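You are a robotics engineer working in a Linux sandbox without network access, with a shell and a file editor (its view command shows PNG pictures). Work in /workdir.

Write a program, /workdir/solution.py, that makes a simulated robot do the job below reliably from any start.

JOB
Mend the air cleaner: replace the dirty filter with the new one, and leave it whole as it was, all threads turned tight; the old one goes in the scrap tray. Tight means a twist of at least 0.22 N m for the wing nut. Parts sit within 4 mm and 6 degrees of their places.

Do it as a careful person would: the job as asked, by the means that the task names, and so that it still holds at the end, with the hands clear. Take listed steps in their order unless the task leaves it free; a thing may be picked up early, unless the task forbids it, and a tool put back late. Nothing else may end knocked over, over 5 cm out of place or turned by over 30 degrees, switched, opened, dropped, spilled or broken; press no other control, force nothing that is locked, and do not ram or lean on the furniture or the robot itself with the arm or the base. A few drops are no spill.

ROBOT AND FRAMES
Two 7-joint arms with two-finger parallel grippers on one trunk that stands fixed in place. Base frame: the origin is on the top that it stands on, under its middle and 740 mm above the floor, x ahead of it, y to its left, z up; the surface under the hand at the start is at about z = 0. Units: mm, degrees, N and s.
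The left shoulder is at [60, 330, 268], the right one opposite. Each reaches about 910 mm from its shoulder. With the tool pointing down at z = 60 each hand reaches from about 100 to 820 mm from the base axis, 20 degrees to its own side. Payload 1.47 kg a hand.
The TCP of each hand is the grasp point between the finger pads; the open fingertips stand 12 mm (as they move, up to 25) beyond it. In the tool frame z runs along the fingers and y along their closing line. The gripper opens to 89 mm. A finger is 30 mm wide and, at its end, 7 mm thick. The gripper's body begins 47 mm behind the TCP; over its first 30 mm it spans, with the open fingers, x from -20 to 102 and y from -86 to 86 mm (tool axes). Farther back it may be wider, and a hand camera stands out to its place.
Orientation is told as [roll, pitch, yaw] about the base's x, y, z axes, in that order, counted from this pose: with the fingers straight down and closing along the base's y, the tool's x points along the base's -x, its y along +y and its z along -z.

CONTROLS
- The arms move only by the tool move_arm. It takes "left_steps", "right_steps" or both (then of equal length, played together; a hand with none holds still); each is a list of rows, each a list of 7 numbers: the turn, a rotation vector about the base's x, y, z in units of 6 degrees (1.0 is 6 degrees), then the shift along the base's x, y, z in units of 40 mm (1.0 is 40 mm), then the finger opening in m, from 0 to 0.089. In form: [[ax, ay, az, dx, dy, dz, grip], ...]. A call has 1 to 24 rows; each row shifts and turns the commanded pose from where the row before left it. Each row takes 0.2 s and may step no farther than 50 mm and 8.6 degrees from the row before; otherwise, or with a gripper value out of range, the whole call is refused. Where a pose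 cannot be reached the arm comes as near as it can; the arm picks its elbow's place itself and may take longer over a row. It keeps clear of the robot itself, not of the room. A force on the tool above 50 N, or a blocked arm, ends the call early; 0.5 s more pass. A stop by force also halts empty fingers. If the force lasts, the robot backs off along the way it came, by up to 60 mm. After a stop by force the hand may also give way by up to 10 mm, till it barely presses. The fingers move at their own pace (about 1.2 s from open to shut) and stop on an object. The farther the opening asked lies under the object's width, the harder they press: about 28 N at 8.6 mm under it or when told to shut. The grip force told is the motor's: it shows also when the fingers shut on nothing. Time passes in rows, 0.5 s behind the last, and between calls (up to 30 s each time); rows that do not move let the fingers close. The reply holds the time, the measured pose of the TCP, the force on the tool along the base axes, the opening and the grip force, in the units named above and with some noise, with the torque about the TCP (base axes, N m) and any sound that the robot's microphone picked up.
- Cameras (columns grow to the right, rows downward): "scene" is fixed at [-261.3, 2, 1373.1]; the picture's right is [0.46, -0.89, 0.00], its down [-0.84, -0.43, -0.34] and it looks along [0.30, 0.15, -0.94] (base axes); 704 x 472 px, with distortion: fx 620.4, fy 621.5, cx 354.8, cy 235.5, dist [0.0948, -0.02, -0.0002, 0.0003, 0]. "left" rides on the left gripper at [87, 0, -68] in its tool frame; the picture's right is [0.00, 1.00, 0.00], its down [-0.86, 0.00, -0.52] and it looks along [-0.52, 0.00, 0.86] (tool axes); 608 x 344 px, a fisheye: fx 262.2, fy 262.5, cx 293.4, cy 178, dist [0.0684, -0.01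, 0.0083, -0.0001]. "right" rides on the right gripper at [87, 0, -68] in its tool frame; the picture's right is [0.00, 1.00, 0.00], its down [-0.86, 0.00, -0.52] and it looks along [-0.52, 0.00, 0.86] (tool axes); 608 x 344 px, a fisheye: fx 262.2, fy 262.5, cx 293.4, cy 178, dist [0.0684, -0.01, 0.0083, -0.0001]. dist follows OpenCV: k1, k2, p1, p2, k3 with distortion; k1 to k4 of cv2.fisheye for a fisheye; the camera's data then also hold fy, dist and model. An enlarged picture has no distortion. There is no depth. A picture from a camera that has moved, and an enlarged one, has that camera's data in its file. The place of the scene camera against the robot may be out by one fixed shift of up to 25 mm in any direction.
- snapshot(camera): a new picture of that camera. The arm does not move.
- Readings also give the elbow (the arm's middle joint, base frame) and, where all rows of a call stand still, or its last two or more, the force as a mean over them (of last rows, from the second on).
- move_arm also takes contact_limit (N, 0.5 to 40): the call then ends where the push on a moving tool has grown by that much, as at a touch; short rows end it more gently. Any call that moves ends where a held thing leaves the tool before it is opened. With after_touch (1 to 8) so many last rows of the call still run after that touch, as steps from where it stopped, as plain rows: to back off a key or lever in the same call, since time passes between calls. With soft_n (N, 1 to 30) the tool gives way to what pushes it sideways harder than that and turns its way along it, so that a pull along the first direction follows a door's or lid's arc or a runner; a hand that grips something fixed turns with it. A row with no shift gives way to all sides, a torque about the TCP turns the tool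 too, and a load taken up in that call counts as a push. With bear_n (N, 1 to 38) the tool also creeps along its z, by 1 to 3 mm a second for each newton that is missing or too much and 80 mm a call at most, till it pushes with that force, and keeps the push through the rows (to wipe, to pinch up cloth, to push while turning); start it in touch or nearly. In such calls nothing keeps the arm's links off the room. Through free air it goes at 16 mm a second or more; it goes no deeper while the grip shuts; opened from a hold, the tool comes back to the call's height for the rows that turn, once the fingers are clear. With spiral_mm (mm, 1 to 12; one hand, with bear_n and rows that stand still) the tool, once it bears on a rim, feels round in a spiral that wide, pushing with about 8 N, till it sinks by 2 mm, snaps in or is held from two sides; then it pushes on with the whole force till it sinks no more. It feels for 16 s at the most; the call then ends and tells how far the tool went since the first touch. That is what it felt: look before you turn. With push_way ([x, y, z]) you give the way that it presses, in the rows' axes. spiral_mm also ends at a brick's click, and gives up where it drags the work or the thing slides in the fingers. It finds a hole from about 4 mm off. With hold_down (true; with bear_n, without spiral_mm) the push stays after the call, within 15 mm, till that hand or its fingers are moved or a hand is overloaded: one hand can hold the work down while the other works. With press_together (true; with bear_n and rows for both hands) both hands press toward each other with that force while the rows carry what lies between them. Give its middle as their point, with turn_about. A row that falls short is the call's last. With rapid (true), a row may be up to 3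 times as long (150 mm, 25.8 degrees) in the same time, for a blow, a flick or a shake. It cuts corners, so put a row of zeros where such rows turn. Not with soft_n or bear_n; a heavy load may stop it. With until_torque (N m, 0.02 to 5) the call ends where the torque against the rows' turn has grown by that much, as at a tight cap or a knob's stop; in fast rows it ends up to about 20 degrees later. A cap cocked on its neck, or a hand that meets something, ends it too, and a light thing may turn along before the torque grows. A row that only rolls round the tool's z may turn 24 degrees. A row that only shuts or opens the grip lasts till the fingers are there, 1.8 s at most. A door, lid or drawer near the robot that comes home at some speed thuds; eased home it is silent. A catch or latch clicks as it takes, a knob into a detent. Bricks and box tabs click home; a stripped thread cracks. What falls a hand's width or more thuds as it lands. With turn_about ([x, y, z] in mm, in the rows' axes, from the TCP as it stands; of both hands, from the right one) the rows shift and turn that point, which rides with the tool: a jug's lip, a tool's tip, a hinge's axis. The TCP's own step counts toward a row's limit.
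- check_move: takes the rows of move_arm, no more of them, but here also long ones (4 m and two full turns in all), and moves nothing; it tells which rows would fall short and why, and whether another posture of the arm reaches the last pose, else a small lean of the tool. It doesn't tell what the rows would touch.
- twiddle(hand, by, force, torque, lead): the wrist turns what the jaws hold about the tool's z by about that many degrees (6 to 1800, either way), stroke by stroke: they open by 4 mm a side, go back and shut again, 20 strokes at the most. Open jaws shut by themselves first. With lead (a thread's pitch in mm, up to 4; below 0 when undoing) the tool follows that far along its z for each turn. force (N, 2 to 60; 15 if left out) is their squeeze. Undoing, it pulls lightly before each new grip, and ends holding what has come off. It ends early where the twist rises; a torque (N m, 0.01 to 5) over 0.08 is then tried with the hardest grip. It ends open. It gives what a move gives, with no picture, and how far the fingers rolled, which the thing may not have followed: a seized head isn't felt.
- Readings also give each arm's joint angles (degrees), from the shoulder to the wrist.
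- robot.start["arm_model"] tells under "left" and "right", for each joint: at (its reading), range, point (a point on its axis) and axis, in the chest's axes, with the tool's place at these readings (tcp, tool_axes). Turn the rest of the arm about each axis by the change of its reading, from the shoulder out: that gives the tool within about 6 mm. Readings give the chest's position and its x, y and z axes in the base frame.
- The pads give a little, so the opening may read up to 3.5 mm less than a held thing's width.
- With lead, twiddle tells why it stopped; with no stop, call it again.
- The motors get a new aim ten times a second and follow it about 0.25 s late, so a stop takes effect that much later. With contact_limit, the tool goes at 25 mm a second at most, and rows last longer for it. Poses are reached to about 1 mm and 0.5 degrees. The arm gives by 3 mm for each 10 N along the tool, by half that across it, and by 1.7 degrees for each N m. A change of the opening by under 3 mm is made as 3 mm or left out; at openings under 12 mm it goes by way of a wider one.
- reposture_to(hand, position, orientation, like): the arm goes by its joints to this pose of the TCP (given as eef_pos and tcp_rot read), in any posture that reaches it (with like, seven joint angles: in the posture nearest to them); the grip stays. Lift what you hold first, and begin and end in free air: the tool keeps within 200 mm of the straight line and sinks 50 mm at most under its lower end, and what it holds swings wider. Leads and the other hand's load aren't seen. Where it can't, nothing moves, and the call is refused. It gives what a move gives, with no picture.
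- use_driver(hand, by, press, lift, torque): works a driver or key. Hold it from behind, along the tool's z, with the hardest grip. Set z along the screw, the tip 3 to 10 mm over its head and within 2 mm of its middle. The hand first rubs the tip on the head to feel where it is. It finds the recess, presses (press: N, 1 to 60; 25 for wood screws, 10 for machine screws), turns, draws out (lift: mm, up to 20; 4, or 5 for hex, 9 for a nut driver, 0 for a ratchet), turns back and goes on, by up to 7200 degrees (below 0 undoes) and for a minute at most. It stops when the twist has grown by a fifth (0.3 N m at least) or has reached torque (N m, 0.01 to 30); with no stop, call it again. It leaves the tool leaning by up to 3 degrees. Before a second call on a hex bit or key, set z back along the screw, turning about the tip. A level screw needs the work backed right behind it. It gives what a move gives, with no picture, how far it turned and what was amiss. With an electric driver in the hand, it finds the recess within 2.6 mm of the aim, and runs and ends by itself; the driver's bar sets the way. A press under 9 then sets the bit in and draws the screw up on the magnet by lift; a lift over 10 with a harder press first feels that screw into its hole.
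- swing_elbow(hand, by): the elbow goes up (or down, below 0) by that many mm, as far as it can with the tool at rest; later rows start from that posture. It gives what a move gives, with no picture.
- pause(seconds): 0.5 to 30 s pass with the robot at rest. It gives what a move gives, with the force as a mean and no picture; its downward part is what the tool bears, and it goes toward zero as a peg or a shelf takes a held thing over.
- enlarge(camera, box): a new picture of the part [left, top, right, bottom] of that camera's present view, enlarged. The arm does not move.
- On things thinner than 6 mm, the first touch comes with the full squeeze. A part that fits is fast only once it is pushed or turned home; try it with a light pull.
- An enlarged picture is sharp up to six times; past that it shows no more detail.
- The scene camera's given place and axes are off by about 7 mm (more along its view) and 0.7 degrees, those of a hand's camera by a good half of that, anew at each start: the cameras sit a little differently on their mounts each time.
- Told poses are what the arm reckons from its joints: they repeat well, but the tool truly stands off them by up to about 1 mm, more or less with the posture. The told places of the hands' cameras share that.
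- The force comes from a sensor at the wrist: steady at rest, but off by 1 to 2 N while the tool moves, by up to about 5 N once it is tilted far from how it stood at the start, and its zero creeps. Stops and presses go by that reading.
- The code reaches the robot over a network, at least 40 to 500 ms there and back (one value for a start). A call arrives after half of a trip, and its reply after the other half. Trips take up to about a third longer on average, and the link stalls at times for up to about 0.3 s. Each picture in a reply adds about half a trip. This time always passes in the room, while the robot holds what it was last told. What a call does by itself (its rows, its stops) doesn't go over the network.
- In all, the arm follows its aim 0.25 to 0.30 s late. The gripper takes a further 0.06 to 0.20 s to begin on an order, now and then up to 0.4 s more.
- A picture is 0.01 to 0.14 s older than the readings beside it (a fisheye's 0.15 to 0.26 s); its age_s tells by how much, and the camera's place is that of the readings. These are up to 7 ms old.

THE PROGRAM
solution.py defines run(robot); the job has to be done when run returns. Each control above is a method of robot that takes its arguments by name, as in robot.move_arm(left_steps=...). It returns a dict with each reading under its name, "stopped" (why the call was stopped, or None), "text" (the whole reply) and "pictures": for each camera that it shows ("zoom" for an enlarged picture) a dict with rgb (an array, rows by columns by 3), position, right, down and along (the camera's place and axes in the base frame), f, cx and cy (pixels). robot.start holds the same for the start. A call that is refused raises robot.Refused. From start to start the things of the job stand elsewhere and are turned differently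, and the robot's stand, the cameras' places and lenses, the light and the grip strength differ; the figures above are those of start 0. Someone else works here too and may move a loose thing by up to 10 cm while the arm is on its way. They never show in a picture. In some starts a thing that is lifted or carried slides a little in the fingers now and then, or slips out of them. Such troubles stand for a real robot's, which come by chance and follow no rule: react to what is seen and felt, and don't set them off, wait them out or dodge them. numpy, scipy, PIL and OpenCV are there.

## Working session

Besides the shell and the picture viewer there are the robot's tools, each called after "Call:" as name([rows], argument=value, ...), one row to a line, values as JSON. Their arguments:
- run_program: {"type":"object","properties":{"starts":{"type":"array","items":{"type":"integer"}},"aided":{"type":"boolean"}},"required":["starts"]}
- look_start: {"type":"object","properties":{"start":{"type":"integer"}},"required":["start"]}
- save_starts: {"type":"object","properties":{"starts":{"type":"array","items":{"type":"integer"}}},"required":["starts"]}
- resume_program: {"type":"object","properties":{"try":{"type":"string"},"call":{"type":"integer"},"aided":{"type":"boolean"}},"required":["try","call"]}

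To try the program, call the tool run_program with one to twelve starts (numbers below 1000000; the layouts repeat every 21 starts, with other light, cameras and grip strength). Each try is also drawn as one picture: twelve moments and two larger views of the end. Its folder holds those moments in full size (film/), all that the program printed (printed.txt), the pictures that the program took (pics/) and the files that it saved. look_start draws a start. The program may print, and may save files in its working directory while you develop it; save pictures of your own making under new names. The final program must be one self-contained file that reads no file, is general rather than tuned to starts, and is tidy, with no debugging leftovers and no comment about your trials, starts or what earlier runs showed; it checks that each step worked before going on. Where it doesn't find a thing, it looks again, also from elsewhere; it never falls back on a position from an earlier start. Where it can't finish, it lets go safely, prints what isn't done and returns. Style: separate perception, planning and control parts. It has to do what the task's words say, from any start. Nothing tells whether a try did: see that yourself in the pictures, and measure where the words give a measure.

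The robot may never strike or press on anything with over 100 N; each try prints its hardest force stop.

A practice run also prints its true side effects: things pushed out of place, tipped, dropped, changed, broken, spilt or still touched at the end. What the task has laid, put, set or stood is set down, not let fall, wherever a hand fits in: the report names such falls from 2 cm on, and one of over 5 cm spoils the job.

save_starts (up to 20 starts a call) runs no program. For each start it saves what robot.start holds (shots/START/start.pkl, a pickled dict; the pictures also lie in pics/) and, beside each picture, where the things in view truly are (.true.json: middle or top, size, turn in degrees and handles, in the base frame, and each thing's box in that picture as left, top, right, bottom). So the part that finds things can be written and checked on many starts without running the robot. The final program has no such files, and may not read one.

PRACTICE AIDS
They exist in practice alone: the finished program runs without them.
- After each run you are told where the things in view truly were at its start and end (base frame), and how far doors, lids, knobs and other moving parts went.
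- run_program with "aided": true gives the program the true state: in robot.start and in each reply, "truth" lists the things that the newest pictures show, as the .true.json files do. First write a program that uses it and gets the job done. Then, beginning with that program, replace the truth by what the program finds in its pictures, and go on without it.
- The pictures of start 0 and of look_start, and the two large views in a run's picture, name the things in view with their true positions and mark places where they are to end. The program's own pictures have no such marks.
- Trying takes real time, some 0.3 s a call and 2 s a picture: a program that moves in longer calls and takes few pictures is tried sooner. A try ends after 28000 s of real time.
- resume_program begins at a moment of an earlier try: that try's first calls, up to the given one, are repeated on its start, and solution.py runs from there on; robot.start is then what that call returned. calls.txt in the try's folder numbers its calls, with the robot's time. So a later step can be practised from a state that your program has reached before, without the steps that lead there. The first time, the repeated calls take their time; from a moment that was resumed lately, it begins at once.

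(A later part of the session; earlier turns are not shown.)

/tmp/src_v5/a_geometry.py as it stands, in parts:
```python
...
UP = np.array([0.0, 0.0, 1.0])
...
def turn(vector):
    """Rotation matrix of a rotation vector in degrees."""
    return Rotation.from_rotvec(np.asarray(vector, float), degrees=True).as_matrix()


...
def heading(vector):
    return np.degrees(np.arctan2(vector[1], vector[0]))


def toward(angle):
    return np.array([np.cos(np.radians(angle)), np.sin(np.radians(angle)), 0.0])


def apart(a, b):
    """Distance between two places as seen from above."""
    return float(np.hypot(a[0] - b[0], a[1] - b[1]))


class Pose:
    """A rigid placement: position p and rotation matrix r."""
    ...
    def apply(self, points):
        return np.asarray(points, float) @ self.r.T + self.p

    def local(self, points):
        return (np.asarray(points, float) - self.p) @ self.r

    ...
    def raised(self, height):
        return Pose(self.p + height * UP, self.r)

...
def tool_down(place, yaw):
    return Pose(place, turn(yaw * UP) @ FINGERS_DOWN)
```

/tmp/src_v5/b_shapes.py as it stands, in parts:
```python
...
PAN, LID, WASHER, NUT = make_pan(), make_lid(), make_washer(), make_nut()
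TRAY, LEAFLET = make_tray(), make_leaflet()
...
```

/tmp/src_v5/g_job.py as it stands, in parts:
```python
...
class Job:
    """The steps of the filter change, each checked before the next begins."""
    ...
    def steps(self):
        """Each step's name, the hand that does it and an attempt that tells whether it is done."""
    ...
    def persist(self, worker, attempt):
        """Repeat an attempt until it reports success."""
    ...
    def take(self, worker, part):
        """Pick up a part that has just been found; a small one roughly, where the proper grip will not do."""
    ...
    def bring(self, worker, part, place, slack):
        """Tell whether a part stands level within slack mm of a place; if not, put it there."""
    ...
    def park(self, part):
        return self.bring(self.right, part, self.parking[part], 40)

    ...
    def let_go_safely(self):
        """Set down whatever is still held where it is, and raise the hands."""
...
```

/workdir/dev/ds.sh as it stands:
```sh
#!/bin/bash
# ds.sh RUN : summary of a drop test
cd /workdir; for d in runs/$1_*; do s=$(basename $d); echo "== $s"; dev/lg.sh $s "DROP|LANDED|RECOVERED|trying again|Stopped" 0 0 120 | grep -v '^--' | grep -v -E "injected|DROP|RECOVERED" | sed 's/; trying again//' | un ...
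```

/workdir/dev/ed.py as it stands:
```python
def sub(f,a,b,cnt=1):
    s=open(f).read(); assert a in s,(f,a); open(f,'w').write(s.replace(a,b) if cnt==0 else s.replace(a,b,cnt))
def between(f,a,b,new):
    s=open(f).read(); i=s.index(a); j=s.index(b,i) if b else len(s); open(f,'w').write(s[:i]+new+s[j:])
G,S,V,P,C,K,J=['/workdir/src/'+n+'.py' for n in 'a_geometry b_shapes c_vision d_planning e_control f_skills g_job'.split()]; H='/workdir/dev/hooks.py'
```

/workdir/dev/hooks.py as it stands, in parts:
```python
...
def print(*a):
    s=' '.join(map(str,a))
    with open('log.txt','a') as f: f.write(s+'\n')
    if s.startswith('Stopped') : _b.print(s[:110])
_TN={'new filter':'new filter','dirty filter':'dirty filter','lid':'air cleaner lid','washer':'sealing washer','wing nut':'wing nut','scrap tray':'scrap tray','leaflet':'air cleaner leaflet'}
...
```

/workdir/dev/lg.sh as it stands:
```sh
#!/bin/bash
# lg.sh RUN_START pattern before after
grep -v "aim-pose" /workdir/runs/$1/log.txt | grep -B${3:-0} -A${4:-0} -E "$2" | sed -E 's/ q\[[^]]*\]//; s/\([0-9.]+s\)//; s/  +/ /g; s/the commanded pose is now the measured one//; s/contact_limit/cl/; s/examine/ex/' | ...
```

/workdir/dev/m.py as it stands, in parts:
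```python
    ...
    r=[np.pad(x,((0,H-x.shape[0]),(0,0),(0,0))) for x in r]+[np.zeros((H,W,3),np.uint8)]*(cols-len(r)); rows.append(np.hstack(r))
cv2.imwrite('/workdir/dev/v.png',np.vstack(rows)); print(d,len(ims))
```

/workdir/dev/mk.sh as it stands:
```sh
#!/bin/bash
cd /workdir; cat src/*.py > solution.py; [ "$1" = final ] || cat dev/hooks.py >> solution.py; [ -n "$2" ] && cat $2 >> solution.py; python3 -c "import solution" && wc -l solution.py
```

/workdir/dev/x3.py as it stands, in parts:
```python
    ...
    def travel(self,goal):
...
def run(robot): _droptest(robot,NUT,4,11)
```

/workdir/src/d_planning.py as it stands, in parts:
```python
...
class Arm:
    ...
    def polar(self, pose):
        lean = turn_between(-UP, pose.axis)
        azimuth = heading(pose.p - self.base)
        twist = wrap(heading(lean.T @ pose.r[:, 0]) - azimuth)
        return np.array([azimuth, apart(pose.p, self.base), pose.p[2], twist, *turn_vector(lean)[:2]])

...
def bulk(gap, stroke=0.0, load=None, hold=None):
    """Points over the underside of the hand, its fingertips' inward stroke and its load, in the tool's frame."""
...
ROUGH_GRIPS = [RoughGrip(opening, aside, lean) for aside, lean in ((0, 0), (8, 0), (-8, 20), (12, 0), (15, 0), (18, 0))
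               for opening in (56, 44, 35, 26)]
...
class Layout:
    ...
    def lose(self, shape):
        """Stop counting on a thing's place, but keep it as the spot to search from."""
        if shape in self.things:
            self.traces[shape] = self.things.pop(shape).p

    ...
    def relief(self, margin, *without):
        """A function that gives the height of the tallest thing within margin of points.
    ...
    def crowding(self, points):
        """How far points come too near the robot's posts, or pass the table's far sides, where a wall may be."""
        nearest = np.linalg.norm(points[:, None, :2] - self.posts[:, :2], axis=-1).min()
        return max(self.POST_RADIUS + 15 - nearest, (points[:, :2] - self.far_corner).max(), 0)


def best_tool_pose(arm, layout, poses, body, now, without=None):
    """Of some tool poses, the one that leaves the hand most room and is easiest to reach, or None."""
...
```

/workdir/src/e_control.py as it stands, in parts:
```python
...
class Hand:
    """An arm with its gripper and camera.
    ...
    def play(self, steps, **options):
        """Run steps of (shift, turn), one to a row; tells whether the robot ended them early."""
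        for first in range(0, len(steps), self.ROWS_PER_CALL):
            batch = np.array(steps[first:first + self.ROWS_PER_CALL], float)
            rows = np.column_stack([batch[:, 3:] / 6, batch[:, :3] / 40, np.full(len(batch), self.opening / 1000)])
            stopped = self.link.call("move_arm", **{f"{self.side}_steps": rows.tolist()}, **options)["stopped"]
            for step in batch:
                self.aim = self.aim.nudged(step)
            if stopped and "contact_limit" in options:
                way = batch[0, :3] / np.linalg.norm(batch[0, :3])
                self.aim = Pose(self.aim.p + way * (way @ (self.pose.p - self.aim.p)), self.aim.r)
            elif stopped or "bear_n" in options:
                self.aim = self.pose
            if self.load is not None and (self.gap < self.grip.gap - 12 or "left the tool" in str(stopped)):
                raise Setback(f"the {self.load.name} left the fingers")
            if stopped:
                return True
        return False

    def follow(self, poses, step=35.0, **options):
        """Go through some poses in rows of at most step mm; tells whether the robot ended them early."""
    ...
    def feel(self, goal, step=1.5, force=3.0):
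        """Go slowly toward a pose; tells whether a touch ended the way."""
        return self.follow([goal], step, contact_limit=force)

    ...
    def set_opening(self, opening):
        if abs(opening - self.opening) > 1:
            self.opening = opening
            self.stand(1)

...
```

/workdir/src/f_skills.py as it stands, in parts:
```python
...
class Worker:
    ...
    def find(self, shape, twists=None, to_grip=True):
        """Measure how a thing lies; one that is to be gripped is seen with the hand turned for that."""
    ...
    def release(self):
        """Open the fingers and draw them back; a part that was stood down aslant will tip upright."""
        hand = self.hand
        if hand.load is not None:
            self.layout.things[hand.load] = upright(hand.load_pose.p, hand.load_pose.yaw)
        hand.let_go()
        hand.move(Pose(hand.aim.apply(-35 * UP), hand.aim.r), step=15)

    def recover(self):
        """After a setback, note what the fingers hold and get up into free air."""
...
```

```bash
cd /workdir && cat > dev/x7.py <<'E'


# ---- hard placements: push the small parts against things, then fetch them
def _hardtest(robot,n,seed,kinds):
    job=Job(robot); rng=np.random.default_rng(seed+int(robot.start['pictures']['scene']['rgb'].sum())%9973)
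    right=job.right; hand=right.hand; L=job.layout; count=0
    _first=[None]; lk=Hand.look
    def look(self,*a):
        v=lk(self,*a)
        if _first[0]: t=_TRUTH.get(_TN[_first[0].name]); _first[0]=None; print('LANDED',kind,part.name,t and (t['centre'],t['tilt'],t['yaw']))
        return v
    Hand.look=look
    try:
        for name,worker,attempt in job.steps()[:4]: job.persist(worker,attempt)
        while count<n:
            part=(NUT,WASHER)[rng.integers(2)]; kind=kinds[rng.integers(len(kinds))]; tray=L.things[TRAY].p
            if kind=='pan': normal=toward(rng.uniform(-60,70)); spot=L.things[PAN].p+94*normal
            if kind=='tray': normal=toward(0); spot=tray+[106,rng.uniform(-70,70),0]
            if kind=='in': normal=toward(90*rng.integers(1,4)); spot=tray-normal*99+np.cross(UP,normal)*rng.uniform(-50,50)+4*UP
            if kind=='leaf': normal=-L.things[LEAFLET].r[:,0]; spot=L.things[LEAFLET].apply([-98,rng.uniform(-180,120),0])
            if kind=='wall': normal=toward(180); spot=np.array([612,rng.uniform(-320,-150),0])
            place=spot+normal*(50 if kind!='wall' else 80)
            if max(L.relief(30,part)(place),L.relief(22,part)(place+normal*50))>place[2]+1 or apart(place,right.arm.base)<260: continue
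            lean=ROUGH_GRIPS[8].local[0]; yaw=heading(normal)+180
            def tool(p): return Pose(p+normal*13+UP,turn(yaw*UP))@lean
            if abs(right.arm.polar(tool(place))[3])>165 or L.crowding(tool(place+normal*30).apply(bulk(0)))>10: continue
            job.persist(right,lambda: job.bring(right,part,place,15))
            p=L.things[part].p; hand.set_opening(0); start=tool(p+normal*32)
            right.travel(start.raised(60)); hand.feel(start,step=4)
            hand.feel(tool(p+normal*(16+rng.uniform(0,8)+(part is WASHER)*12-(p-spot)@normal)),step=2,force=3)
            hand.follow([Pose(hand.aim.p+normal*8,hand.aim.r),Pose(hand.aim.p+normal*30+UP*80,hand.aim.r)],step=15); hand.set_opening(60)
            count+=1; print('DROP',count); L.lose(part); _first[0]=part
            job.persist(right,lambda: job.park(part)); print('RECOVERED')
    except (Failure,Setback) as e: job.let_go_safely(); print('Stopped, because',e)
    _b.print('trials',count)
E
cat > dev/ht.sh <<'E'
#!/bin/bash
# ht.sh n seed kinds
cd /workdir; (cat dev/x7.py; echo "def run(robot): _hardtest(robot,$1,$2,'$3'.split())") > dev/x3.py; dev/mk.sh dev dev/x3.py
E
chmod +x dev/ht.sh; dev/ht.sh 6 1 "pan tray in leaf wall"
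```

```text
1743 solution.py
```

Call:
run_program(starts=[1,5,6,10,13,15], aided=true)

```text
start 1: the program ran to its end; ended at 810 s after 535 calls; force stops 0; side effects: none; picture: runs/040_start1/film.png
truly, at the start (base frame, mm): new filter middle [212.0, 502.0, 25.0], turned -59.0 degrees; air cleaner lid middle [157.0, 170.0, 71.0], turned -90.0 degrees; sealing washer middle [157.0, 170.0, 91.0], turned -90.0 degrees; wing nut middle [157.0, 170.0, 107.0], turned -90.0 degrees; cleaner scrap top [217.0, -110.0, 4.0], turned -90.0 degrees; air cleaner leaflet middle [462.0, 106.0, 133.0], turned -94.0 degrees
truly, at the end (base frame, mm): new filter middle [212.0, 502.0, 25.0], turned -59.0 degrees; air cleaner lid middle [156.0, 171.0, 71.0], turned -90.0 degrees; sealing washer middle [315.0, 79.0, 5.0], turned -149.0 degrees; wing nut middle [299.0, 169.0, 12.0], turned 70.0 degrees; cleaner scrap top [218.0, -110.0, 4.0], turned -90.0 degrees; air cleaner leaflet middle [487.0, 106.0, 133.0], turned -96.0 degrees; scrap tray middle [218.0, -110.0, 20.0], turned -90.0 degrees
trials 6

start 5: the program ran to its end; ended at 465 s after 311 calls; force stops 0; side effects: none; picture: runs/040_start5/film.png
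truly, at the start (base frame, mm): new filter middle [247.0, 454.0, 25.0], turned 68.0 degrees; air cleaner lid middle [157.0, 170.0, 71.0], turned -90.0 degrees; sealing washer middle [157.0, 170.0, 91.0], turned -90.0 degrees; wing nut middle [157.0, 170.0, 107.0], turned -90.0 degrees; cleaner scrap top [217.0, -110.0, 4.0], turned -90.0 degrees; air cleaner leaflet middle [462.0, 49.0, 133.0], turned -83.0 degrees; scrap tray middle [217.0, -110.0, 20.0], turned -90.0 degrees
truly, at the end (base frame, mm): new filter middle [247.0, 454.0, 25.0], turned 68.0 degrees; air cleaner lid middle [157.0, 170.0, 71.0], turned -90.0 degrees; sealing washer middle [247.0, 283.0, 5.0], turned -160.0 degrees; wing nut middle [287.0, 39.0, 12.0], turned -177.0 degrees; cleaner scrap top [217.0, -110.0, 4.0], turned -90.0 degrees; air cleaner leaflet middle [462.0, 49.0, 133.0], turned -83.0 degrees; scrap tray middle [217.0, -110.0, 20.0], turned -90.0 degrees
Stopped, because the right hand did not get where it was sent
trials 1

start 6: the program ran to its end; ended at 528 s after 360 calls; force stops 0; side effects: none; picture: runs/040_start6/film.png
truly, at the start (base frame, mm): new filter middle [363.0, 445.0, 25.0], turned 121.0 degrees; air cleaner lid middle [157.0, 170.0, 71.0], turned -90.0 degrees; sealing washer middle [157.0, 170.0, 91.0], turned -90.0 degrees; wing nut middle [157.0, 170.0, 107.0], turned -90.0 degrees; cleaner scrap top [217.0, -110.0, 4.0], turned -90.0 degrees; air cleaner leaflet middle [519.0, 96.0, 133.0], turned -91.0 degrees; scrap tray middle [217.0, -110.0, 20.0], turned -90.0 degrees
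truly, at the end (base frame, mm): new filter middle [363.0, 445.0, 25.0], turned 121.0 degrees; air cleaner lid middle [157.0, 170.0, 71.0], turned -90.0 degrees; sealing washer middle [310.0, 70.0, 5.0], turned -105.0 degrees; wing nut middle [216.0, 298.0, 12.0], turned -23.0 degrees; cleaner scrap top [218.0, -110.0, 4.0], turned -90.0 degrees; air cleaner leaflet middle [519.0, 96.0, 133.0], turned -91.0 degrees; scrap tray middle [218.0, -110.0, 20.0], turned -90.0 degrees
Stopped, because the right hand did not get where it was sent
trials 1

start 10: the program ran to its end; ended at 418 s after 275 calls; force stops 0; side effects: none; picture: runs/040_start10/film.png
truly, at the start (base frame, mm): new filter middle [264.0, 474.0, 25.0], turned -156.0 degrees; air cleaner lid middle [157.0, 170.0, 71.0], turned -90.0 degrees; sealing washer middle [157.0, 170.0, 91.0], turned -90.0 degrees; wing nut middle [157.0, 170.0, 107.0], turned -90.0 degrees; cleaner scrap top [217.0, -110.0, 4.0], turned -90.0 degrees; air cleaner leaflet middle [504.0, 115.0, 133.0], turned -93.0 degrees; scrap tray middle [217.0, -110.0, 20.0], turned -90.0 degrees
truly, at the end (base frame, mm): new filter middle [264.0, 474.0, 25.0], turned -156.0 degrees; air cleaner lid middle [157.0, 170.0, 71.0], turned -90.0 degrees; sealing washer middle [300.0, 61.0, 5.0], turned -23.0 degrees; wing nut middle [311.0, 170.0, 12.0], turned 103.0 degrees; cleaner scrap top [217.0, -110.0, 4.0], turned -90.0 degrees; air cleaner leaflet middle [504.0, 115.0, 133.0], turned -93.0 degrees; scrap tray middle [217.0, -110.0, 20.0], turned -90.0 degrees
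Stopped, because there is no room to set down the washer
trials 0

start 13: the program ran to its end; ended at 732 s after 444 calls; force stops 0; side effects: none; picture: runs/040_start13/film.png
truly, at the start (base frame, mm): new filter middle [230.0, 465.0, 25.0], turned -79.0 degrees; air cleaner lid middle [157.0, 170.0, 71.0], turned -90.0 degrees; sealing washer middle [157.0, 170.0, 91.0], turned -90.0 degrees; wing nut middle [157.0, 170.0, 107.0], turned -90.0 degrees; cleaner scrap top [217.0, -110.0, 4.0], turned -90.0 degrees; air cleaner leaflet middle [464.0, 257.0, 133.0], turned -100.0 degrees; scrap tray middle [217.0, -110.0, 20.0], turned -90.0 degrees
truly, at the end (base frame, mm): new filter middle [230.0, 465.0, 25.0], turned -79.0 degrees; air cleaner lid middle [157.0, 170.0, 71.0], turned -90.0 degrees; sealing washer middle [307.0, 236.0, 5.0], turned -100.0 degrees; wing nut middle [370.0, -270.0, 12.0], turned 20.0 degrees; cleaner scrap top [217.0, -110.0, 4.0], turned -90.0 degrees; air cleaner leaflet middle [464.0, 257.0, 133.0], turned -100.0 degrees; scrap tray middle [217.0, -110.0, 20.0], turned -90.0 degrees
Stopped, because the right hand did not get where it was sent
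trials 3

start 15: the program ran to its end; ended at 935 s after 605 calls; force stops 0; side effects: none; picture: runs/040_start15/film.png
truly, at the start (base frame, mm): new filter middle [240.0, 544.0, 25.0], turned -96.0 degrees; air cleaner lid middle [157.0, 170.0, 71.0], turned -90.0 degrees; sealing washer middle [157.0, 170.0, 91.0], turned -90.0 degrees; wing nut middle [157.0, 170.0, 107.0], turned -90.0 degrees; cleaner scrap top [217.0, -110.0, 4.0], turned -90.0 degrees; air cleaner leaflet middle [527.0, 140.0, 133.0], turned -91.0 degrees; scrap tray middle [217.0, -110.0, 20.0], turned -90.0 degrees
truly, at the end (base frame, mm): new filter middle [240.0, 544.0, 25.0], turned -96.0 degrees; air cleaner lid middle [158.0, 171.0, 71.0], turned -90.0 degrees; sealing washer middle [301.0, 60.0, 5.0], turned -158.0 degrees; wing nut middle [310.0, 170.0, 12.0], turned 70.0 degrees; cleaner scrap top [217.0, -110.0, 4.0], turned -90.0 degrees; scrap tray middle [217.0, -110.0, 20.0], turned -90.0 degrees; air cleaner leaflet middle [527.0, 140.0, 133.0], turned -91.0 degrees
trials 6
```

```bash
cd /workdir && dev/ds.sh 040 | cut -c1-300; for s in 5 6 13; do echo "=== $s"; grep -v aim-pose runs/040_start$s/log.txt | grep -B5 -A3 -m1 "did not get where" | sed -E 's/ T[-0-9.]+//; s/\([0-9.]+s\)//; s/  +/ /g; s/contact_limit/cl/; s/examine/ex/; s/wing nut/nut/; s/\.[0-9]\b//g; s/right hand out of reach, approached as far as the arm can//' | cut -c1-220; done
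```

```text
== 040_start1

L in wing nut ([259, -59, 16], 0, 29);
L leaf washer ([315, 98, 5], 0, -105);
L in washer ([268, -95, 8], 0, 101);
L pan wing nut ([300, 188, 12], 0, -100);
L leaf washer ([315, 79, 5], 0, -149);
L pan wing nut ([255, 68, 12], 0, -112);
== 040_start10
16  there is no room to set down the washer;Stopped, because there is no room to set down the washer;
== 040_start13

L wall wing nut ([540, -168, 12], 0, 47);
L tray washer ([375, -119, 5], 0, 112);
L tray washer ([376, -140, 5], 0, 105);the washer left the fingers;Stopped, because the right hand did not get where it was sent;
== 040_start15

L tray washer ([373, -118, 4], 0, 88);the washer left the fingers;the fingers did not shut on the wing nut as they should;
L in wing nut ([194, -52, 16], 0, 10);
L tray washer ([369, -128, 5], 0, 95);the washer left the fingers;
L leaf wing nut ([378, 244, 12], 0, 70);
L tray washer ([370, -108, 5], 0, 68);
L leaf washer ([378, 114, 5], 0, -133);
== 040_start5

L in wing nut ([272, -107, 16], 0, 99);the wing nut left the fingers;Stopped, because the right hand did not get where it was sent;
== 040_start6

L in washer ([271, -76, 9], 0, -114);16  the right hand did not get where it was sent;Stopped, because the right hand did not get where it was sent;
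=== 5
 @307 ex washer: [247 282 1] tilt 0 yaw -61 q 0.79 TRUE [247, 283, 5] z[0, 9] tilt 0 yaw -160
 #308 r 1 p[247, 281, 70] r[0, 0, -114] F[-0, 0, 0] g0 q[73, 43, 0, 82, 0, 56, 8] E[129, -103, 448] 
 #309 r 7 p[265, 304, 75] r[-1, -13, -123] F[-0, 0, 0] g0 q[70, 73, 1, 25, 4, 94, 14] E[160, -52, 303] : row 6 (row 6: the arm is stretched; short by 12 mm and 4 degrees) 
 #310 r 1 p[265, 304, 75] r[-1, -13, -123] F[-0, 0, 0] g42 q[70, 73, 1, 25, 4, 94, 14] E[160, -52, 303] 
 #311 r 3 p[266, 303, 79] r[-1, -13, -123] F[-0, 0, 0] g42 q[70, 73, 1, 25, 4, 95, 14] E[160, -52, 304] : row 1 (row 1: the arm is stretched; short by 8 mm and 0 degrees) 
Stopped, because the right hand did not get where it was sent
=== 6
 #306 r 1 p[310, 169, 26] r[-0, 0, -170] F[-0, 0, 0] g45 q[44, 35, 21, 107, -18, 41, 66] E[195, -172, 481] 
 #307 r 3 {'cl': 12} p[310, 169, 35] r[-0, 0, -170] F[-0, 0, 0] g45 q[44, 34, 21, 107, -18, 42, 66] E[193, -175, 485] 
 #308 r 10 p[239, 272, 110] r[-0, 0, -125] F[0, 0, 0] g45 q[51, 41, 31, 84, -23, 60, 31] E[183, -138, 459] 
 #309 r SWING p[240, 271, 110] r[-0, 0, -125] F[0, 0, -0] g45 q[56, 39, 22, 85, -16, 59, 28] E[166, -134, 466] 
 #310 r 2 p[215, 297, 108] r[-0, 0, -113] F[-0, 0, 0] g45 q[59, 44, 24, 78, -18, 62, 19] E[163, -116, 448] : row 2 (row 2: the arm would meet the other arm; short by 10 mm and 3 degrees) 
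 the right hand did not get where it was sent; trying again
 #311 r 3 p[216, 296, 108] r[-0, 0, -113] F[0, 0, 0] g45 q[59, 44, 24, 78, -18, 62, 19] E[163, -116, 448] 
 #312 r 2 p[215, 297, 129] r[-0, 0, -113] F[-0, 0, -0] g45 q[59, 42, 25, 77, -18, 64, 19] E[161, -120, 453] 
 #313 r 2 p[215, 296, 127] r[-0, 0, -112] F[0, 0, -0] g45 q[59, 42, 25, 77, -18, 64, 18] E[161, -120, 453] : row 1 (row 1: the arm would meet the other arm; short by 13 mm and 3 degrees) 
=== 13
 @440 ex washer: [306. 236 1] tilt 0 yaw 152 q 0.78 TRUE [307, 236, 5] z[0, 9] tilt 0 yaw -100
 #441 r 1 p[309, 236, 69] r[0, 0, -7] F[-0, 0, 0] g0 q[50, 41, 20, 89, -16, 54, -97] E[192, -143, 458] 
 #442 r 6 p[263, 243, 117] r[-0, -18, -8] F[-0, 0, 0] g0 q[65, 33, 14, 92, -31, 58, -77] E[133, -141, 486] : row 5 (row 5: the arm would meet the other arm; short by 4 mm and 1 degrees) 
 #443 r 1 p[263, 243, 117] r[-0, -18, -8] F[-0, 0, 0] g41 q[65, 33, 14, 92, -31, 58, -77] E[134, -141, 485] 
 #444 r 3 p[263, 244, 118] r[-0, -18, -8] F[-0, 0, 0] g41 q[65, 33, 14, 92, -31, 59, -77] E[133, -140, 485] : row 1 (row 1: the arm would meet the other arm; short by 10 mm and 0 degrees) 
Stopped, because the right hand did not get where it was sent
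```

```bash
cd /workdir && dev/lg.sh 040_start15 "washer left the fingers" 9 3 170 | sed 's/\.[0-9]\b//g' | head -42; echo; awk '/DROP 1/{f=1} /DROP 3/{f=0} f' runs/040_start1/log.txt | grep -v aim-pose | grep -A30 RECOVERED | head -36 | sed -E 's/ T[-0-9.]+//; s/ q\[[^]]*\] E\[[^]]*\]//; s/\([0-9.]+s\)//; s/  +/ /g; s/contact_limit/cl/; s/examine/ex/; s/wing nut/nut/; s/\.[0-9]\b//g' | cut -c1-130
```

```text
 #274 r 2 p[372, -116, 40] r[0, 0, 170] F[-0, 0, 0] T0 g42 E[118, -281, 556] 
 #275 r 6 {'cl': 4} p[372, -116, 26] r[0, 0, 170] F[-0, 0, 0] T0 g42 E[127, -271, 552] 
 #276 r 1 p[372, -116, 26] r[0, 0, 170] F[-0, -0, 0] T0 g25 E[127, -271, 552] 
 #277 r 3 {'cl': 12} p[372, -117, 36] r[0, 0, 170] F[-0, -0, 0] T-0.01 g25 E[121, -278, 555] 
 #278 r 7 p[355, -45, 80] r[0, 0, -146] F[0, -0, 0] T0 g25 E[108, -280, 558] 
 #279 r 7 p[315, 37, 68] r[0, 0, -95] F[0, -0, 0] T0 g25 E[117, -241, 546] 
 #280 r 2 p[299, 60, 43] r[0, 0, -80] F[-0, 0, 0] T-0.01 g24 E[126, -219, 536] 
 @282 ex_held washer: [298 60. -1] tilt 0 yaw 111 q 0.59 TRUE [299, 61, 5] z[0, 9] tilt 0 yaw -170
 #283 r 1 p[300, 60, 47] r[0, 0, -80] F[-0, -0, 0] T-0.02 g0 E[125, -220, 537] stopped in row 1 (right hand): the held thing left the tool;  STOP='sto
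 the washer left the fingers; trying again
 #284 r 3 p[300, 60, 46] r[0, 0, -80] F[0, -0, -0] T0 g0 E[125, -220, 537] 
 #285 r 13 p[301, 60, 231] r[0, 0, -80] F[-0, -0, 0] T-0.01 g0 E[81, -296, 563] 
 #286 r 2 p[299, 59, 230] r[0, 0, -71] F[-0, -0, 0] T-0.01 g0 E[81, -295, 563] 
--
 @422 ex washer: [ 368 -128 1] tilt 0 yaw 1 q 0.81 TRUE [369, -128, 5] z[0, 9] tilt 0 yaw 95
 #423 r 3 p[367, -127, 41] r[0, 0, -179] F[0, 0, 0] T-0.01 g41 E[115, -292, 558] 
 #424 r 6 {'cl': 4} p[368, -127, 27] r[0, 0, -179] F[0, 0, 0] T-0.01 g41 E[126, -284, 555] 
 #425 r 1 p[368, -127, 27] r[0, 0, -179] F[-0, 0, 0] T-0.01 g25 E[126, -284, 555] 
 #426 r 3 {'cl': 12} p[368, -127, 37] r[0, 0, -179] F[-0, -0, -0] T-0.02 g25 E[118, -290, 557] 
 #427 r 7 p[350, -40, 83] r[0, 0, -133] F[0, -0, 0] T-0.01 g25 E[108, -284, 558] 
 #428 r 7 p[299, 61, 43] r[-0, 0, -80] F[0, 0, 0] T-0.02 g22 E[139, -225, 535] 
 @430 ex_held washer: [300 60 8] tilt 27 yaw 114 q 0.51 TRUE [304, 56, 5] z[0, 9] tilt 0 yaw -172
 #431 r 4 p[299, 60, 43] r[0, 2, -80] F[-0, -0, 0] T-0.01 g0 E[138, -230, 537] stopped in row 1 (right hand): the held thing left the tool;  STOP='sto
 the washer left the fingers; trying again
 #432 r 3 p[299, 60, 43] r[0, 2, -80] F[-0, -0, 0] T-0.01 g0 E[138, -230, 537] 
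 #433 r 13 p[299, 60, 230] r[0, 2, -80] F[-0, 0, 0] T-0.01 g0 E[75, -300, 564] 
 #434 r 2 p[300, 60, 229] r[0, 0, -71] F[0, 0, 0] T-0.02 g0 E[80, -293, 563] 

RECOVERED
 #298 r 6 p[299, 71, 70] r[0, 0, -23] F[0, 0, -0] g58 
 #299 r 1 p[299, 71, 69] r[-0, 0, -23] F[0, 0, -0] g42 
 @301 ex washer: [298. 71 1] tilt 0 yaw -24 q 0.77 TRUE [299, 71, 5] z[0, 9] tilt 0 yaw -108
 #302 r 2 p[299, 71, 41] r[-0, 0, -23] F[0, 0, 0] g42 
 #303 r 6 {'cl': 4} p[298, 71, 26] r[-0, 0, -23] F[0, 0, -0] g42 
 #304 r 1 p[298, 71, 26] r[-0, 0, -23] F[0, 0, 0] g25 
 #305 r 3 {'cl': 12} p[298, 70, 37] r[-0, 0, -23] F[0, 0, -0] g25 
 #306 r 3 p[313, 98, 64] r[-0, 0, -19] F[0, 0, -0] g25 
 @308 ex_held washer: [314. 98 37] tilt 0 yaw -20 q 0.62 TRUE [314, 98, 42] z[38, 47] tilt 0 yaw -105
 #309 r 2 p[313, 98, 39] r[-0, 0, -19] F[-0, -0, 0] g25 
 #310 r 1 p[313, 98, 36] r[-0, 0, -19] F[0, 0, -0] g25 
 #311 r 1 p[313, 98, 33] r[-0, 0, -19] F[-0, 0, -0] g25 
 #312 r 1 p[313, 98, 30] r[-0, 0, -19] F[-0, 0, 0] g25 
 #313 r 7 {'cl': 3} p[314, 98, 26] r[-0, 0, -19] F[-0, 0, 0] g25 stopped in row 5 (right hand): the force on the tool changed by a
 #314 r 1 p[314, 98, 26] r[-0, 0, -19] F[-0, 0, 0] g41 
 #315 r 3 p[313, 98, 62] r[-0, 0, -19] F[0, -0, -0] g41 
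 #316 r 3 p[314, 98, 70] r[-0, 0, -19] F[-0, 0, 0] g41 
 @318 ex washer: [313 98 1] tilt 0 yaw -20 q 0.79 TRUE [315, 98, 5] z[0, 9] tilt 0 yaw -105
 #319 r 1 p[314, 98, 70] r[-0, 0, -19] F[-0, 0, 0] g0 
 #320 r 6 p[267, 101, 91] r[-0, -20, -2] F[-0, 0, 0] g0 
 #321 r 15 {'cl': 3} p[268, 101, 38] r[-0, -19, -2] F[-0, -0, 0] g0 stopped in row 15 (right hand): the force on the tool changed 
 #322 r 24 {'cl': 3} p[272, 101, 38] r[-0, -19, -2] F[-0, 0, 0] g0 stopped in row 4 (right hand): the force on the tool changed by
 #323 r 7 p[242, 102, 118] r[0, -19, -2] F[-0, 0, 0] g0 
 #324 r 1 p[242, 102, 118] r[-0, -19, -2] F[-0, 0, 0] g59 
DROP 2
 #325 r 7 p[263, 66, 171] r[0, -4, -14] F[-0, 0, 0] g59 
 #326 r 3 p[313, 98, 229] r[-0, 0, -20] F[-0, 0, -0] g59 
LANDED leaf washer ([315, 98, 5], 0, -105)
 @328 sweep washer: [314 97 0] tilt 1 yaw -0 q 0.87 / [332 -23 13] tilt 95 yaw -66 q 0.47 TRUE [315, 98, 5] z[0, 9] tilt 0 yaw -10
 #329 r 5 p[313, 98, 71] r[0, -1, -19] F[0, 0, 0] g59 
--
RECOVERED
 #333 r 3 p[314, 97, 69] r[-0, 0, -20] F[0, 0, -0] g41 
 @335 ex washer: [313 98 1] tilt 0 yaw 2 q 0.78 TRUE [315, 98, 5] z[0, 9] tilt 0 yaw -105
 #336 r 2 p[314, 97, 41] r[0, -0, -17] F[-0, 0, -0] g41 
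```

```bash
cd /workdir && ls runs/040_start1/film; python3 - <<'E'
import cv2,glob,numpy as np
fs=sorted(glob.glob('/workdir/runs/040_start1/film/*.png'))
ims=[cv2.imread(f) for f in fs]; print(ims[0].shape)
ims=[cv2.putText(cv2.resize(i,(470,315)),f.split('/')[-1],(4,20),0,.6,(0,255,255),2) for i,f in zip(ims,fs)]
cv2.imwrite('/workdir/dev/v.png',np.vstack([np.hstack(ims[k:k+4]) for k in (0,4,8)]))
E
grep -E "survey_for leaf" runs/040_start1/log.txt | cut -c1-200
```

```text
00_0s.png
01_33s.png
02_58s.png
03_111s.png
04_155s.png
05_192s.png
06_267s.png
07_332s.png
08_456s.png
09_626s.png
10_696s.png
11_810s.png
(400, 640, 3)
   @55 survey_for leaflet: [462.9 105.4   0. ] tilt 0.0 yaw -3 q 0.66 / [ 77.5 -78.8  -0. ] tilt 0.0 yaw -10 q 0.34 (4.4s)  TRUE [462.0, 106.0, 133.0] z[0.0, 265.0] tilt 0 yaw -94.0
```

View /workdir/dev/v.png

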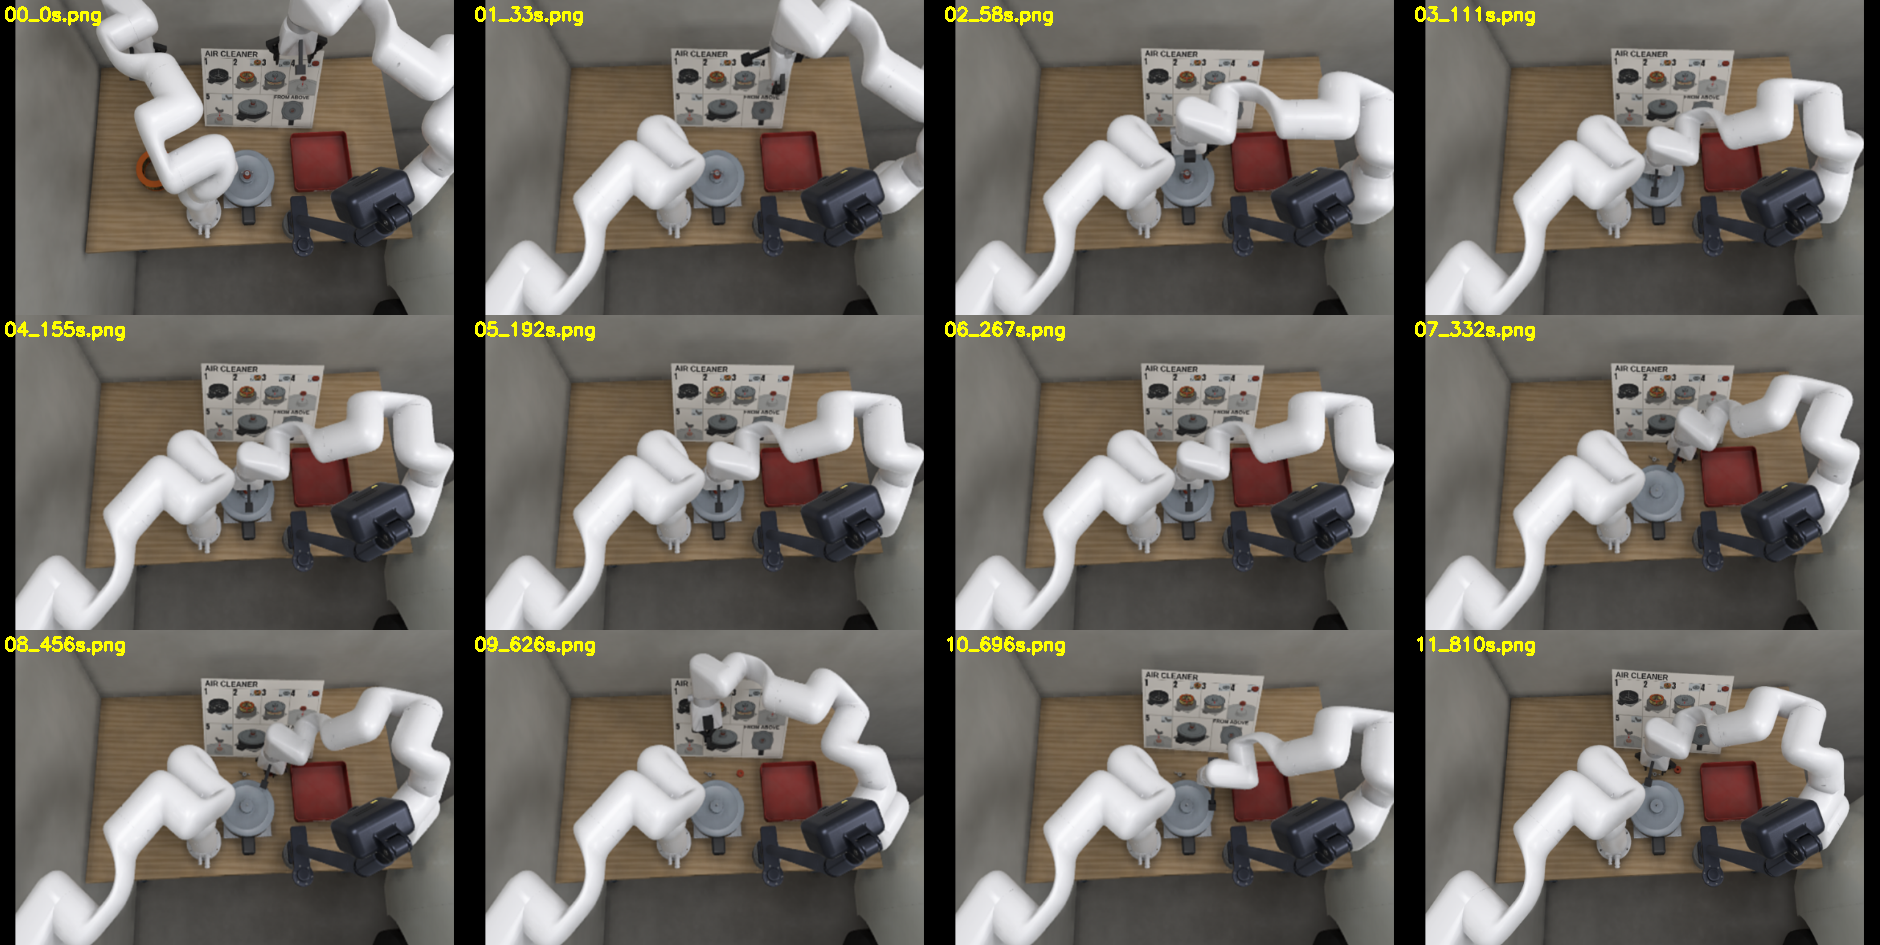

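```bash
cd /workdir && python3 - <<'E'
exec(open('/workdir/dev/ed.py').read())
between('/workdir/dev/x7.py',"            lean=ROUGH","            count+=1","""            if place[1]>230: continue
            reach=(8 if part is NUT else 14)+rng.uniform(0,6); opts=[]
            for q,half in ((180,15),(90,7.5),(270,7.5)):
                tool=lambda p,q=q,half=half: tool_down(p+normal*half+27*UP,heading(normal)+q)
                end=spot+normal*(2*reach if kind!='wall' else 70)
                if all(best_tool_pose(right.arm,L,[tool(p)],bulk(0),hand.aim,part) for p in (place+normal*27,end)): opts.append(tool)
            if not opts: continue
            tool=opts[0]
            try:
                if kind=='wall':
                    right.find(part); job.take(right,part); g=ROUGH_GRIPS[8].local[0]
                    t=Pose(spot-normal*rng.uniform(-30,0),turn((heading(normal)+180)*UP))@g; right.travel(t.raised(30)); hand.feel(t.raised(-3)); right.release()
                else:
                    job.persist(right,lambda: job.bring(right,part,place,15))
                    p=L.things[part].p; hand.set_opening(0); start=tool(p+normal*26)
                    right.travel(start.raised(60)); hand.feel(start,step=4)
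                    hand.feel(tool(p+normal*((end-p)@normal)),step=2,force=3)
                    hand.follow([Pose(hand.aim.p+normal*8,hand.aim.r),Pose(hand.aim.p+normal*8+UP*80,hand.aim.r)],step=15); hand.set_opening(60)
            except (Setback,Failure) as e:
                print('  harness:',e,'; trying again'); right.recover(); job.persist(right,lambda: job.park(part))
""")
E
dev/ht.sh 7 2 "pan pan tray in leaf wall"
```

```text
1755 solution.py
```

Call:
run_program(starts=[1,5,6,10,13,15], aided=true)

```text
start 1: the program ran to its end; ended at 1235 s after 759 calls; force stops 0; side effects: none; picture: runs/041_start1/film.png
truly, at the start (base frame, mm): new filter middle [212.0, 502.0, 25.0], turned -59.0 degrees; air cleaner lid middle [157.0, 170.0, 71.0], turned -90.0 degrees; sealing washer middle [157.0, 170.0, 91.0], turned -90.0 degrees; wing nut middle [157.0, 170.0, 107.0], turned -90.0 degrees; cleaner scrap top [217.0, -110.0, 4.0], turned -90.0 degrees; air cleaner leaflet middle [462.0, 106.0, 133.0], turned -94.0 degrees
truly, at the end (base frame, mm): new filter middle [212.0, 502.0, 25.0], turned -59.0 degrees; air cleaner lid middle [157.0, 170.0, 71.0], turned -90.0 degrees; sealing washer middle [300.0, 60.0, 5.0], turned -31.0 degrees; wing nut middle [299.0, 170.0, 12.0], turned 110.0 degrees; cleaner scrap top [217.0, -110.0, 4.0], turned -90.0 degrees; air cleaner leaflet middle [462.0, 106.0, 133.0], turned -94.0 degrees; scrap tray middle [217.0, -110.0, 20.0], turned -90.0 degrees
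trials 7

start 5: the program ran to its end; ended at 607 s after 422 calls; force stops 2, the hardest at 50 N; side effects: none; picture: runs/041_start5/film.png
truly, at the start (base frame, mm): new filter middle [247.0, 454.0, 25.0], turned 68.0 degrees; air cleaner lid middle [157.0, 170.0, 71.0], turned -90.0 degrees; sealing washer middle [157.0, 170.0, 91.0], turned -90.0 degrees; wing nut middle [157.0, 170.0, 107.0], turned -90.0 degrees; cleaner scrap top [217.0, -110.0, 4.0], turned -90.0 degrees; air cleaner leaflet middle [462.0, 49.0, 133.0], turned -83.0 degrees; scrap tray middle [217.0, -110.0, 20.0], turned -90.0 degrees
truly, at the end (base frame, mm): new filter middle [247.0, 454.0, 25.0], turned 68.0 degrees; air cleaner lid middle [157.0, 170.0, 71.0], turned -90.0 degrees; sealing washer middle [608.0, -292.0, 5.0], turned -52.0 degrees; wing nut middle [300.0, 60.0, 12.0], turned 10.0 degrees; cleaner scrap top [217.0, -110.0, 4.0], turned -90.0 degrees; air cleaner leaflet middle [462.0, 49.0, 133.0], turned -83.0 degrees; scrap tray middle [217.0, -110.0, 20.0], turned -90.0 degrees
Stopped, because there is no room to grip the washer
trials 2

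start 6: the program ran to its end; ended at 1053 s after 680 calls; force stops 0; side effects: none; picture: runs/041_start6/film.png
truly, at the start (base frame, mm): new filter middle [363.0, 445.0, 25.0], turned 121.0 degrees; air cleaner lid middle [157.0, 170.0, 71.0], turned -90.0 degrees; sealing washer middle [157.0, 170.0, 91.0], turned -90.0 degrees; wing nut middle [157.0, 170.0, 107.0], turned -90.0 degrees; cleaner scrap top [217.0, -110.0, 4.0], turned -90.0 degrees; air cleaner leaflet middle [519.0, 96.0, 133.0], turned -91.0 degrees; scrap tray middle [217.0, -110.0, 20.0], turned -90.0 degrees
truly, at the end (base frame, mm): new filter middle [363.0, 445.0, 25.0], turned 121.0 degrees; air cleaner lid middle [158.0, 171.0, 71.0], turned -90.0 degrees; sealing washer middle [617.0, -312.0, 5.0], turned 136.0 degrees; wing nut middle [310.0, 171.0, 12.0], turned 99.0 degrees; cleaner scrap top [217.0, -110.0, 4.0], turned -90.0 degrees; scrap tray middle [217.0, -110.0, 20.0], turned -90.0 degrees; air cleaner leaflet middle [519.0, 96.0, 133.0], turned -91.0 degrees
Stopped, because there is no room to grip the washer
trials 6

start 10: the program ran to its end; ended at 1239 s after 781 calls; force stops 0; side effects: none; picture: runs/041_start10/film.png
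truly, at the start (base frame, mm): new filter middle [264.0, 474.0, 25.0], turned -156.0 degrees; air cleaner lid middle [157.0, 170.0, 71.0], turned -90.0 degrees; sealing washer middle [157.0, 170.0, 91.0], turned -90.0 degrees; wing nut middle [157.0, 170.0, 107.0], turned -90.0 degrees; cleaner scrap top [217.0, -110.0, 4.0], turned -90.0 degrees; air cleaner leaflet middle [504.0, 115.0, 133.0], turned -93.0 degrees; scrap tray middle [217.0, -110.0, 20.0], turned -90.0 degrees
truly, at the end (base frame, mm): new filter middle [264.0, 474.0, 25.0], turned -156.0 degrees; air cleaner lid middle [157.0, 170.0, 71.0], turned -94.0 degrees; sealing washer middle [300.0, 60.0, 5.0], turned 104.0 degrees; wing nut middle [311.0, 170.0, 12.0], turned 101.0 degrees; cleaner scrap top [217.0, -110.0, 4.0], turned -90.0 degrees; air cleaner leaflet middle [507.0, 114.0, 133.0], turned -93.0 degrees; scrap tray middle [217.0, -110.0, 20.0], turned -90.0 degrees
trials 7

start 13: the program ran to its end; ended at 559 s after 338 calls; force stops 0; side effects: none; picture: runs/041_start13/film.png
truly, at the start (base frame, mm): new filter middle [230.0, 465.0, 25.0], turned -79.0 degrees; air cleaner lid middle [157.0, 170.0, 71.0], turned -90.0 degrees; sealing washer middle [157.0, 170.0, 91.0], turned -90.0 degrees; wing nut middle [157.0, 170.0, 107.0], turned -90.0 degrees; cleaner scrap top [217.0, -110.0, 4.0], turned -90.0 degrees; air cleaner leaflet middle [464.0, 257.0, 133.0], turned -100.0 degrees; scrap tray middle [217.0, -110.0, 20.0], turned -90.0 degrees
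truly, at the end (base frame, mm): new filter middle [230.0, 465.0, 25.0], turned -79.0 degrees; air cleaner lid middle [157.0, 170.0, 71.0], turned -90.0 degrees; sealing washer middle [461.0, -291.0, 5.0], turned -162.0 degrees; wing nut middle [612.0, -208.0, 12.0], turned 89.0 degrees; cleaner scrap top [217.0, -110.0, 4.0], turned -90.0 degrees; scrap tray middle [217.0, -110.0, 20.0], turned -90.0 degrees
Stopped, because there is no room to grip the wing nut
trials 1

start 15: the program ran to its end; ended at 732 s after 492 calls; force stops 0; side effects: none; picture: runs/041_start15/film.png
truly, at the start (base frame, mm): new filter middle [240.0, 544.0, 25.0], turned -96.0 degrees; air cleaner lid middle [157.0, 170.0, 71.0], turned -90.0 degrees; sealing washer middle [157.0, 170.0, 91.0], turned -90.0 degrees; wing nut middle [157.0, 170.0, 107.0], turned -90.0 degrees; cleaner scrap top [217.0, -110.0, 4.0], turned -90.0 degrees; air cleaner leaflet middle [527.0, 140.0, 133.0], turned -91.0 degrees; scrap tray middle [217.0, -110.0, 20.0], turned -90.0 degrees
truly, at the end (base frame, mm): new filter middle [240.0, 544.0, 25.0], turned -96.0 degrees; air cleaner lid middle [157.0, 170.0, 71.0], turned -90.0 degrees; sealing washer middle [300.0, 59.0, 5.0], turned -80.0 degrees; wing nut middle [618.0, -242.0, 12.0], turned 90.0 degrees; cleaner scrap top [217.0, -110.0, 4.0], turned -90.0 degrees; scrap tray middle [217.0, -110.0, 20.0], turned -90.0 degrees; air cleaner leaflet middle [527.0, 140.0, 133.0], turned -91.0 degrees
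Stopped, because there is no room to grip the wing nut
trials 3
```

```bash
cd /workdir && dev/ds.sh 041 | cut -c1-300; for s in 5; do echo "=== $s"; grep -v aim-pose runs/041_start$s/log.txt | grep -B6 -A3 "passed its limit" | sed -E 's/ T[-0-9.]+//; s/\([0-9.]+s\)//; s/  +/ /g; s/contact_limit/cl/; s/examine/ex/; s/wing nut/nut/; s/\.[0-9]\b//g; s/right hand out of reach, approached as far as the arm can//' | cut -c1-200; done; grep -h "far corner" runs/041*/log.txt
```

```text
== 041_start1

L in washer ([300, -64, 9], 0, -135);
L in wing nut ([258, -30, 16], 0, -135);
L tray wing nut ([339, -170, 12], 0, 90);
L in wing nut ([307, -118, 16], 0, 90);
L wall wing nut ([595, -222, 12], 0, -91);
L wall wing nut ([598, -249, 12], 0, 88);
L in wing nut ([305, -81, 16], 0, 90);
== 041_start10

L tray wing nut ([331, -152, 12], 0, -90);
L pan washer ([259, 131, 5], 0, -111);the washer does not come free;
L wall washer ([601, -250, 5], 0, 90);
L leaf washer ([385, 82, 5], 0, 52);
L leaf wing nut ([403, 173, 12], 0, 87);3  the fingers met something on their way round the wing nut;
L in washer ([221, -28, 9], 0, 90);
L in wing nut ([295, -63, 16], 0, -90);
== 041_start13
the washer left the fingers;
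L wall wing nut ([612, -208, 12], 0, 89);16  there is no room to grip the wing nut;Stopped, because there is no room to grip the wing nut;
== 041_start15

L leaf wing nut ([409, 187, 12], 0, -102);the washer left the fingers;
L in washer ([175, -36, 9], 0, -90);
L wall wing nut ([618, -242, 12], 0, 90);16  there is no room to grip the wing nut;Stopped, because there is no room to grip the wing nut;
== 041_start5
the wing nut does not come free;the wing nut left the fingers;the right hand was stopped on its way;
L leaf wing nut ([346, 48, 12], 0, 53);
L wall washer ([608, -292, 5], 0, -52);16  there is no room to grip the washer;Stopped, because there is no room to grip the washer;
== 041_start6

L tray wing nut ([343, -166, 12], 0, 90);
L pan washer ([261, 210, 5], 0, -114);the washer does not come free;
L wall washer ([592, -232, 5], 0, 41);
L tray washer ([352, -136, 5], 0, -44);
L pan wing nut ([266, 191, 12], 0, 101);
L wall washer ([617, -312, 5], 0, 136);16  there is no room to grip the washer;Stopped, because there is no room to grip the washer;
=== 5
 #158 r 4 {'cl': 12} p[156, 170, 127] r[0, 0, -1] F[0, 1, 0] g45 q[48, 17, 33, 116, -11, 50, -92] E[125, -216, 535] stopped in row 3 (right hand): the force on the tool changed by as much as was asked
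 #159 r 4 {'cl': 12} p[156, 170, 127] r[0, 0, -1] F[0, 1, 0] g45 q[48, 17, 33, 116, -11, 50, -92] E[125, -216, 535] stopped in row 3 (right hand): the force on the tool changed by as much as was asked
 #160 r 4 {'cl': 12} p[156, 170, 127] r[0, 0, -1] F[0, 0, 0] g45 q[48, 17, 33, 116, -11, 50, -92] E[125, -216, 535] stopped in row 2 (right hand): the force on the tool changed by as much as was asked
 the nut does not come free; trying again
 #161 r 3 p[156, 169, 127] r[0, 0, -1] F[0, 4, -1] g45 q[48, 17, 33, 116, -11, 50, -92] E[125, -216, 535] 
 #162 r 2 p[156, 170, 136] r[-0, 0, -1] F[1, 14, -21] g45 q[47, 16, 34, 116, -10, 52, -93] E[122, -220, 537] 
 #163 r 11 p[158, 167, 140] r[2, 0, -3] F[0, -0, 0] g24 q[46, 14, 34, 118, -9, 49, -92] E[117, -229, 542] stopped in row 4 (right hand): the force on the tool passed its limit at 50 N (the readings ar
 the nut left the fingers; trying again
 #164 r 3 p[158, 169, 140] r[2, 0, -3] F[-0, 1, 0] g3 q[46, 14, 34, 118, -9, 49, -92] E[118, -228, 542] stops so far: 1, the hardest at 50 N 
 #165 r 6 p[158, 169, 143] r[1, 1, -3] F[-0, 0, -0] g3 q[46, 14, 34, 117, -9, 50, -92] E[118, -228, 542] stopped in row 3 (right hand): the force on the tool passed its limit at 50 N (the readings are
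 #166 r REPOS p[158, 169, 143] r[1, 1, -3] F[-0, 0, 0] g3 q[66, 12, 12, 117, -2, 50, -97] E[94, -223, 544] stops so far: 2, the hardest at 50 N 
 #167 r REPOS p[158, 169, 143] r[1, 1, -3] F[-0, 0, 0] g3 q[73, 12, 6, 117, 0, 50, -98] E[88, -222, 544] stops so far: 2, the hardest at 50 N 
 #168 r 7 p[158, 169, 183] r[1, 1, -13] F[0, -0, 0] g0 q[73, 9, 6, 114, 0, 56, -88] E[84, -236, 549] stopped in row 3 (right hand): the held thing left the tool; the commanded pose is now the measured
   far corner [620. 720.] parking {'lid': [460.0, -260.0], 'wing nut': [300.0, 170.0], 'washer': [300.0, 60.0]}
   far corner [620. 720.] parking {'lid': [470.0, -250.0], 'wing nut': [310.0, 170.0], 'washer': [300.0, 60.0]}
   far corner [620. 720.] parking {'lid': [480.0, -120.0], 'wing nut': [370.0, -270.0], 'washer': [460.0, -290.0]}
   far corner [620. 720.] parking {'lid': [480.0, -230.0], 'wing nut': [310.0, 170.0], 'washer': [300.0, 60.0]}
   far corner [620. 720.] parking {'lid': [390.0, -300.0], 'wing nut': [300.0, 60.0], 'washer': [300.0, 140.0]}
   far corner [620. 720.] parking {'lid': [470.0, -260.0], 'wing nut': [310.0, 170.0], 'washer': [300.0, 60.0]}
```

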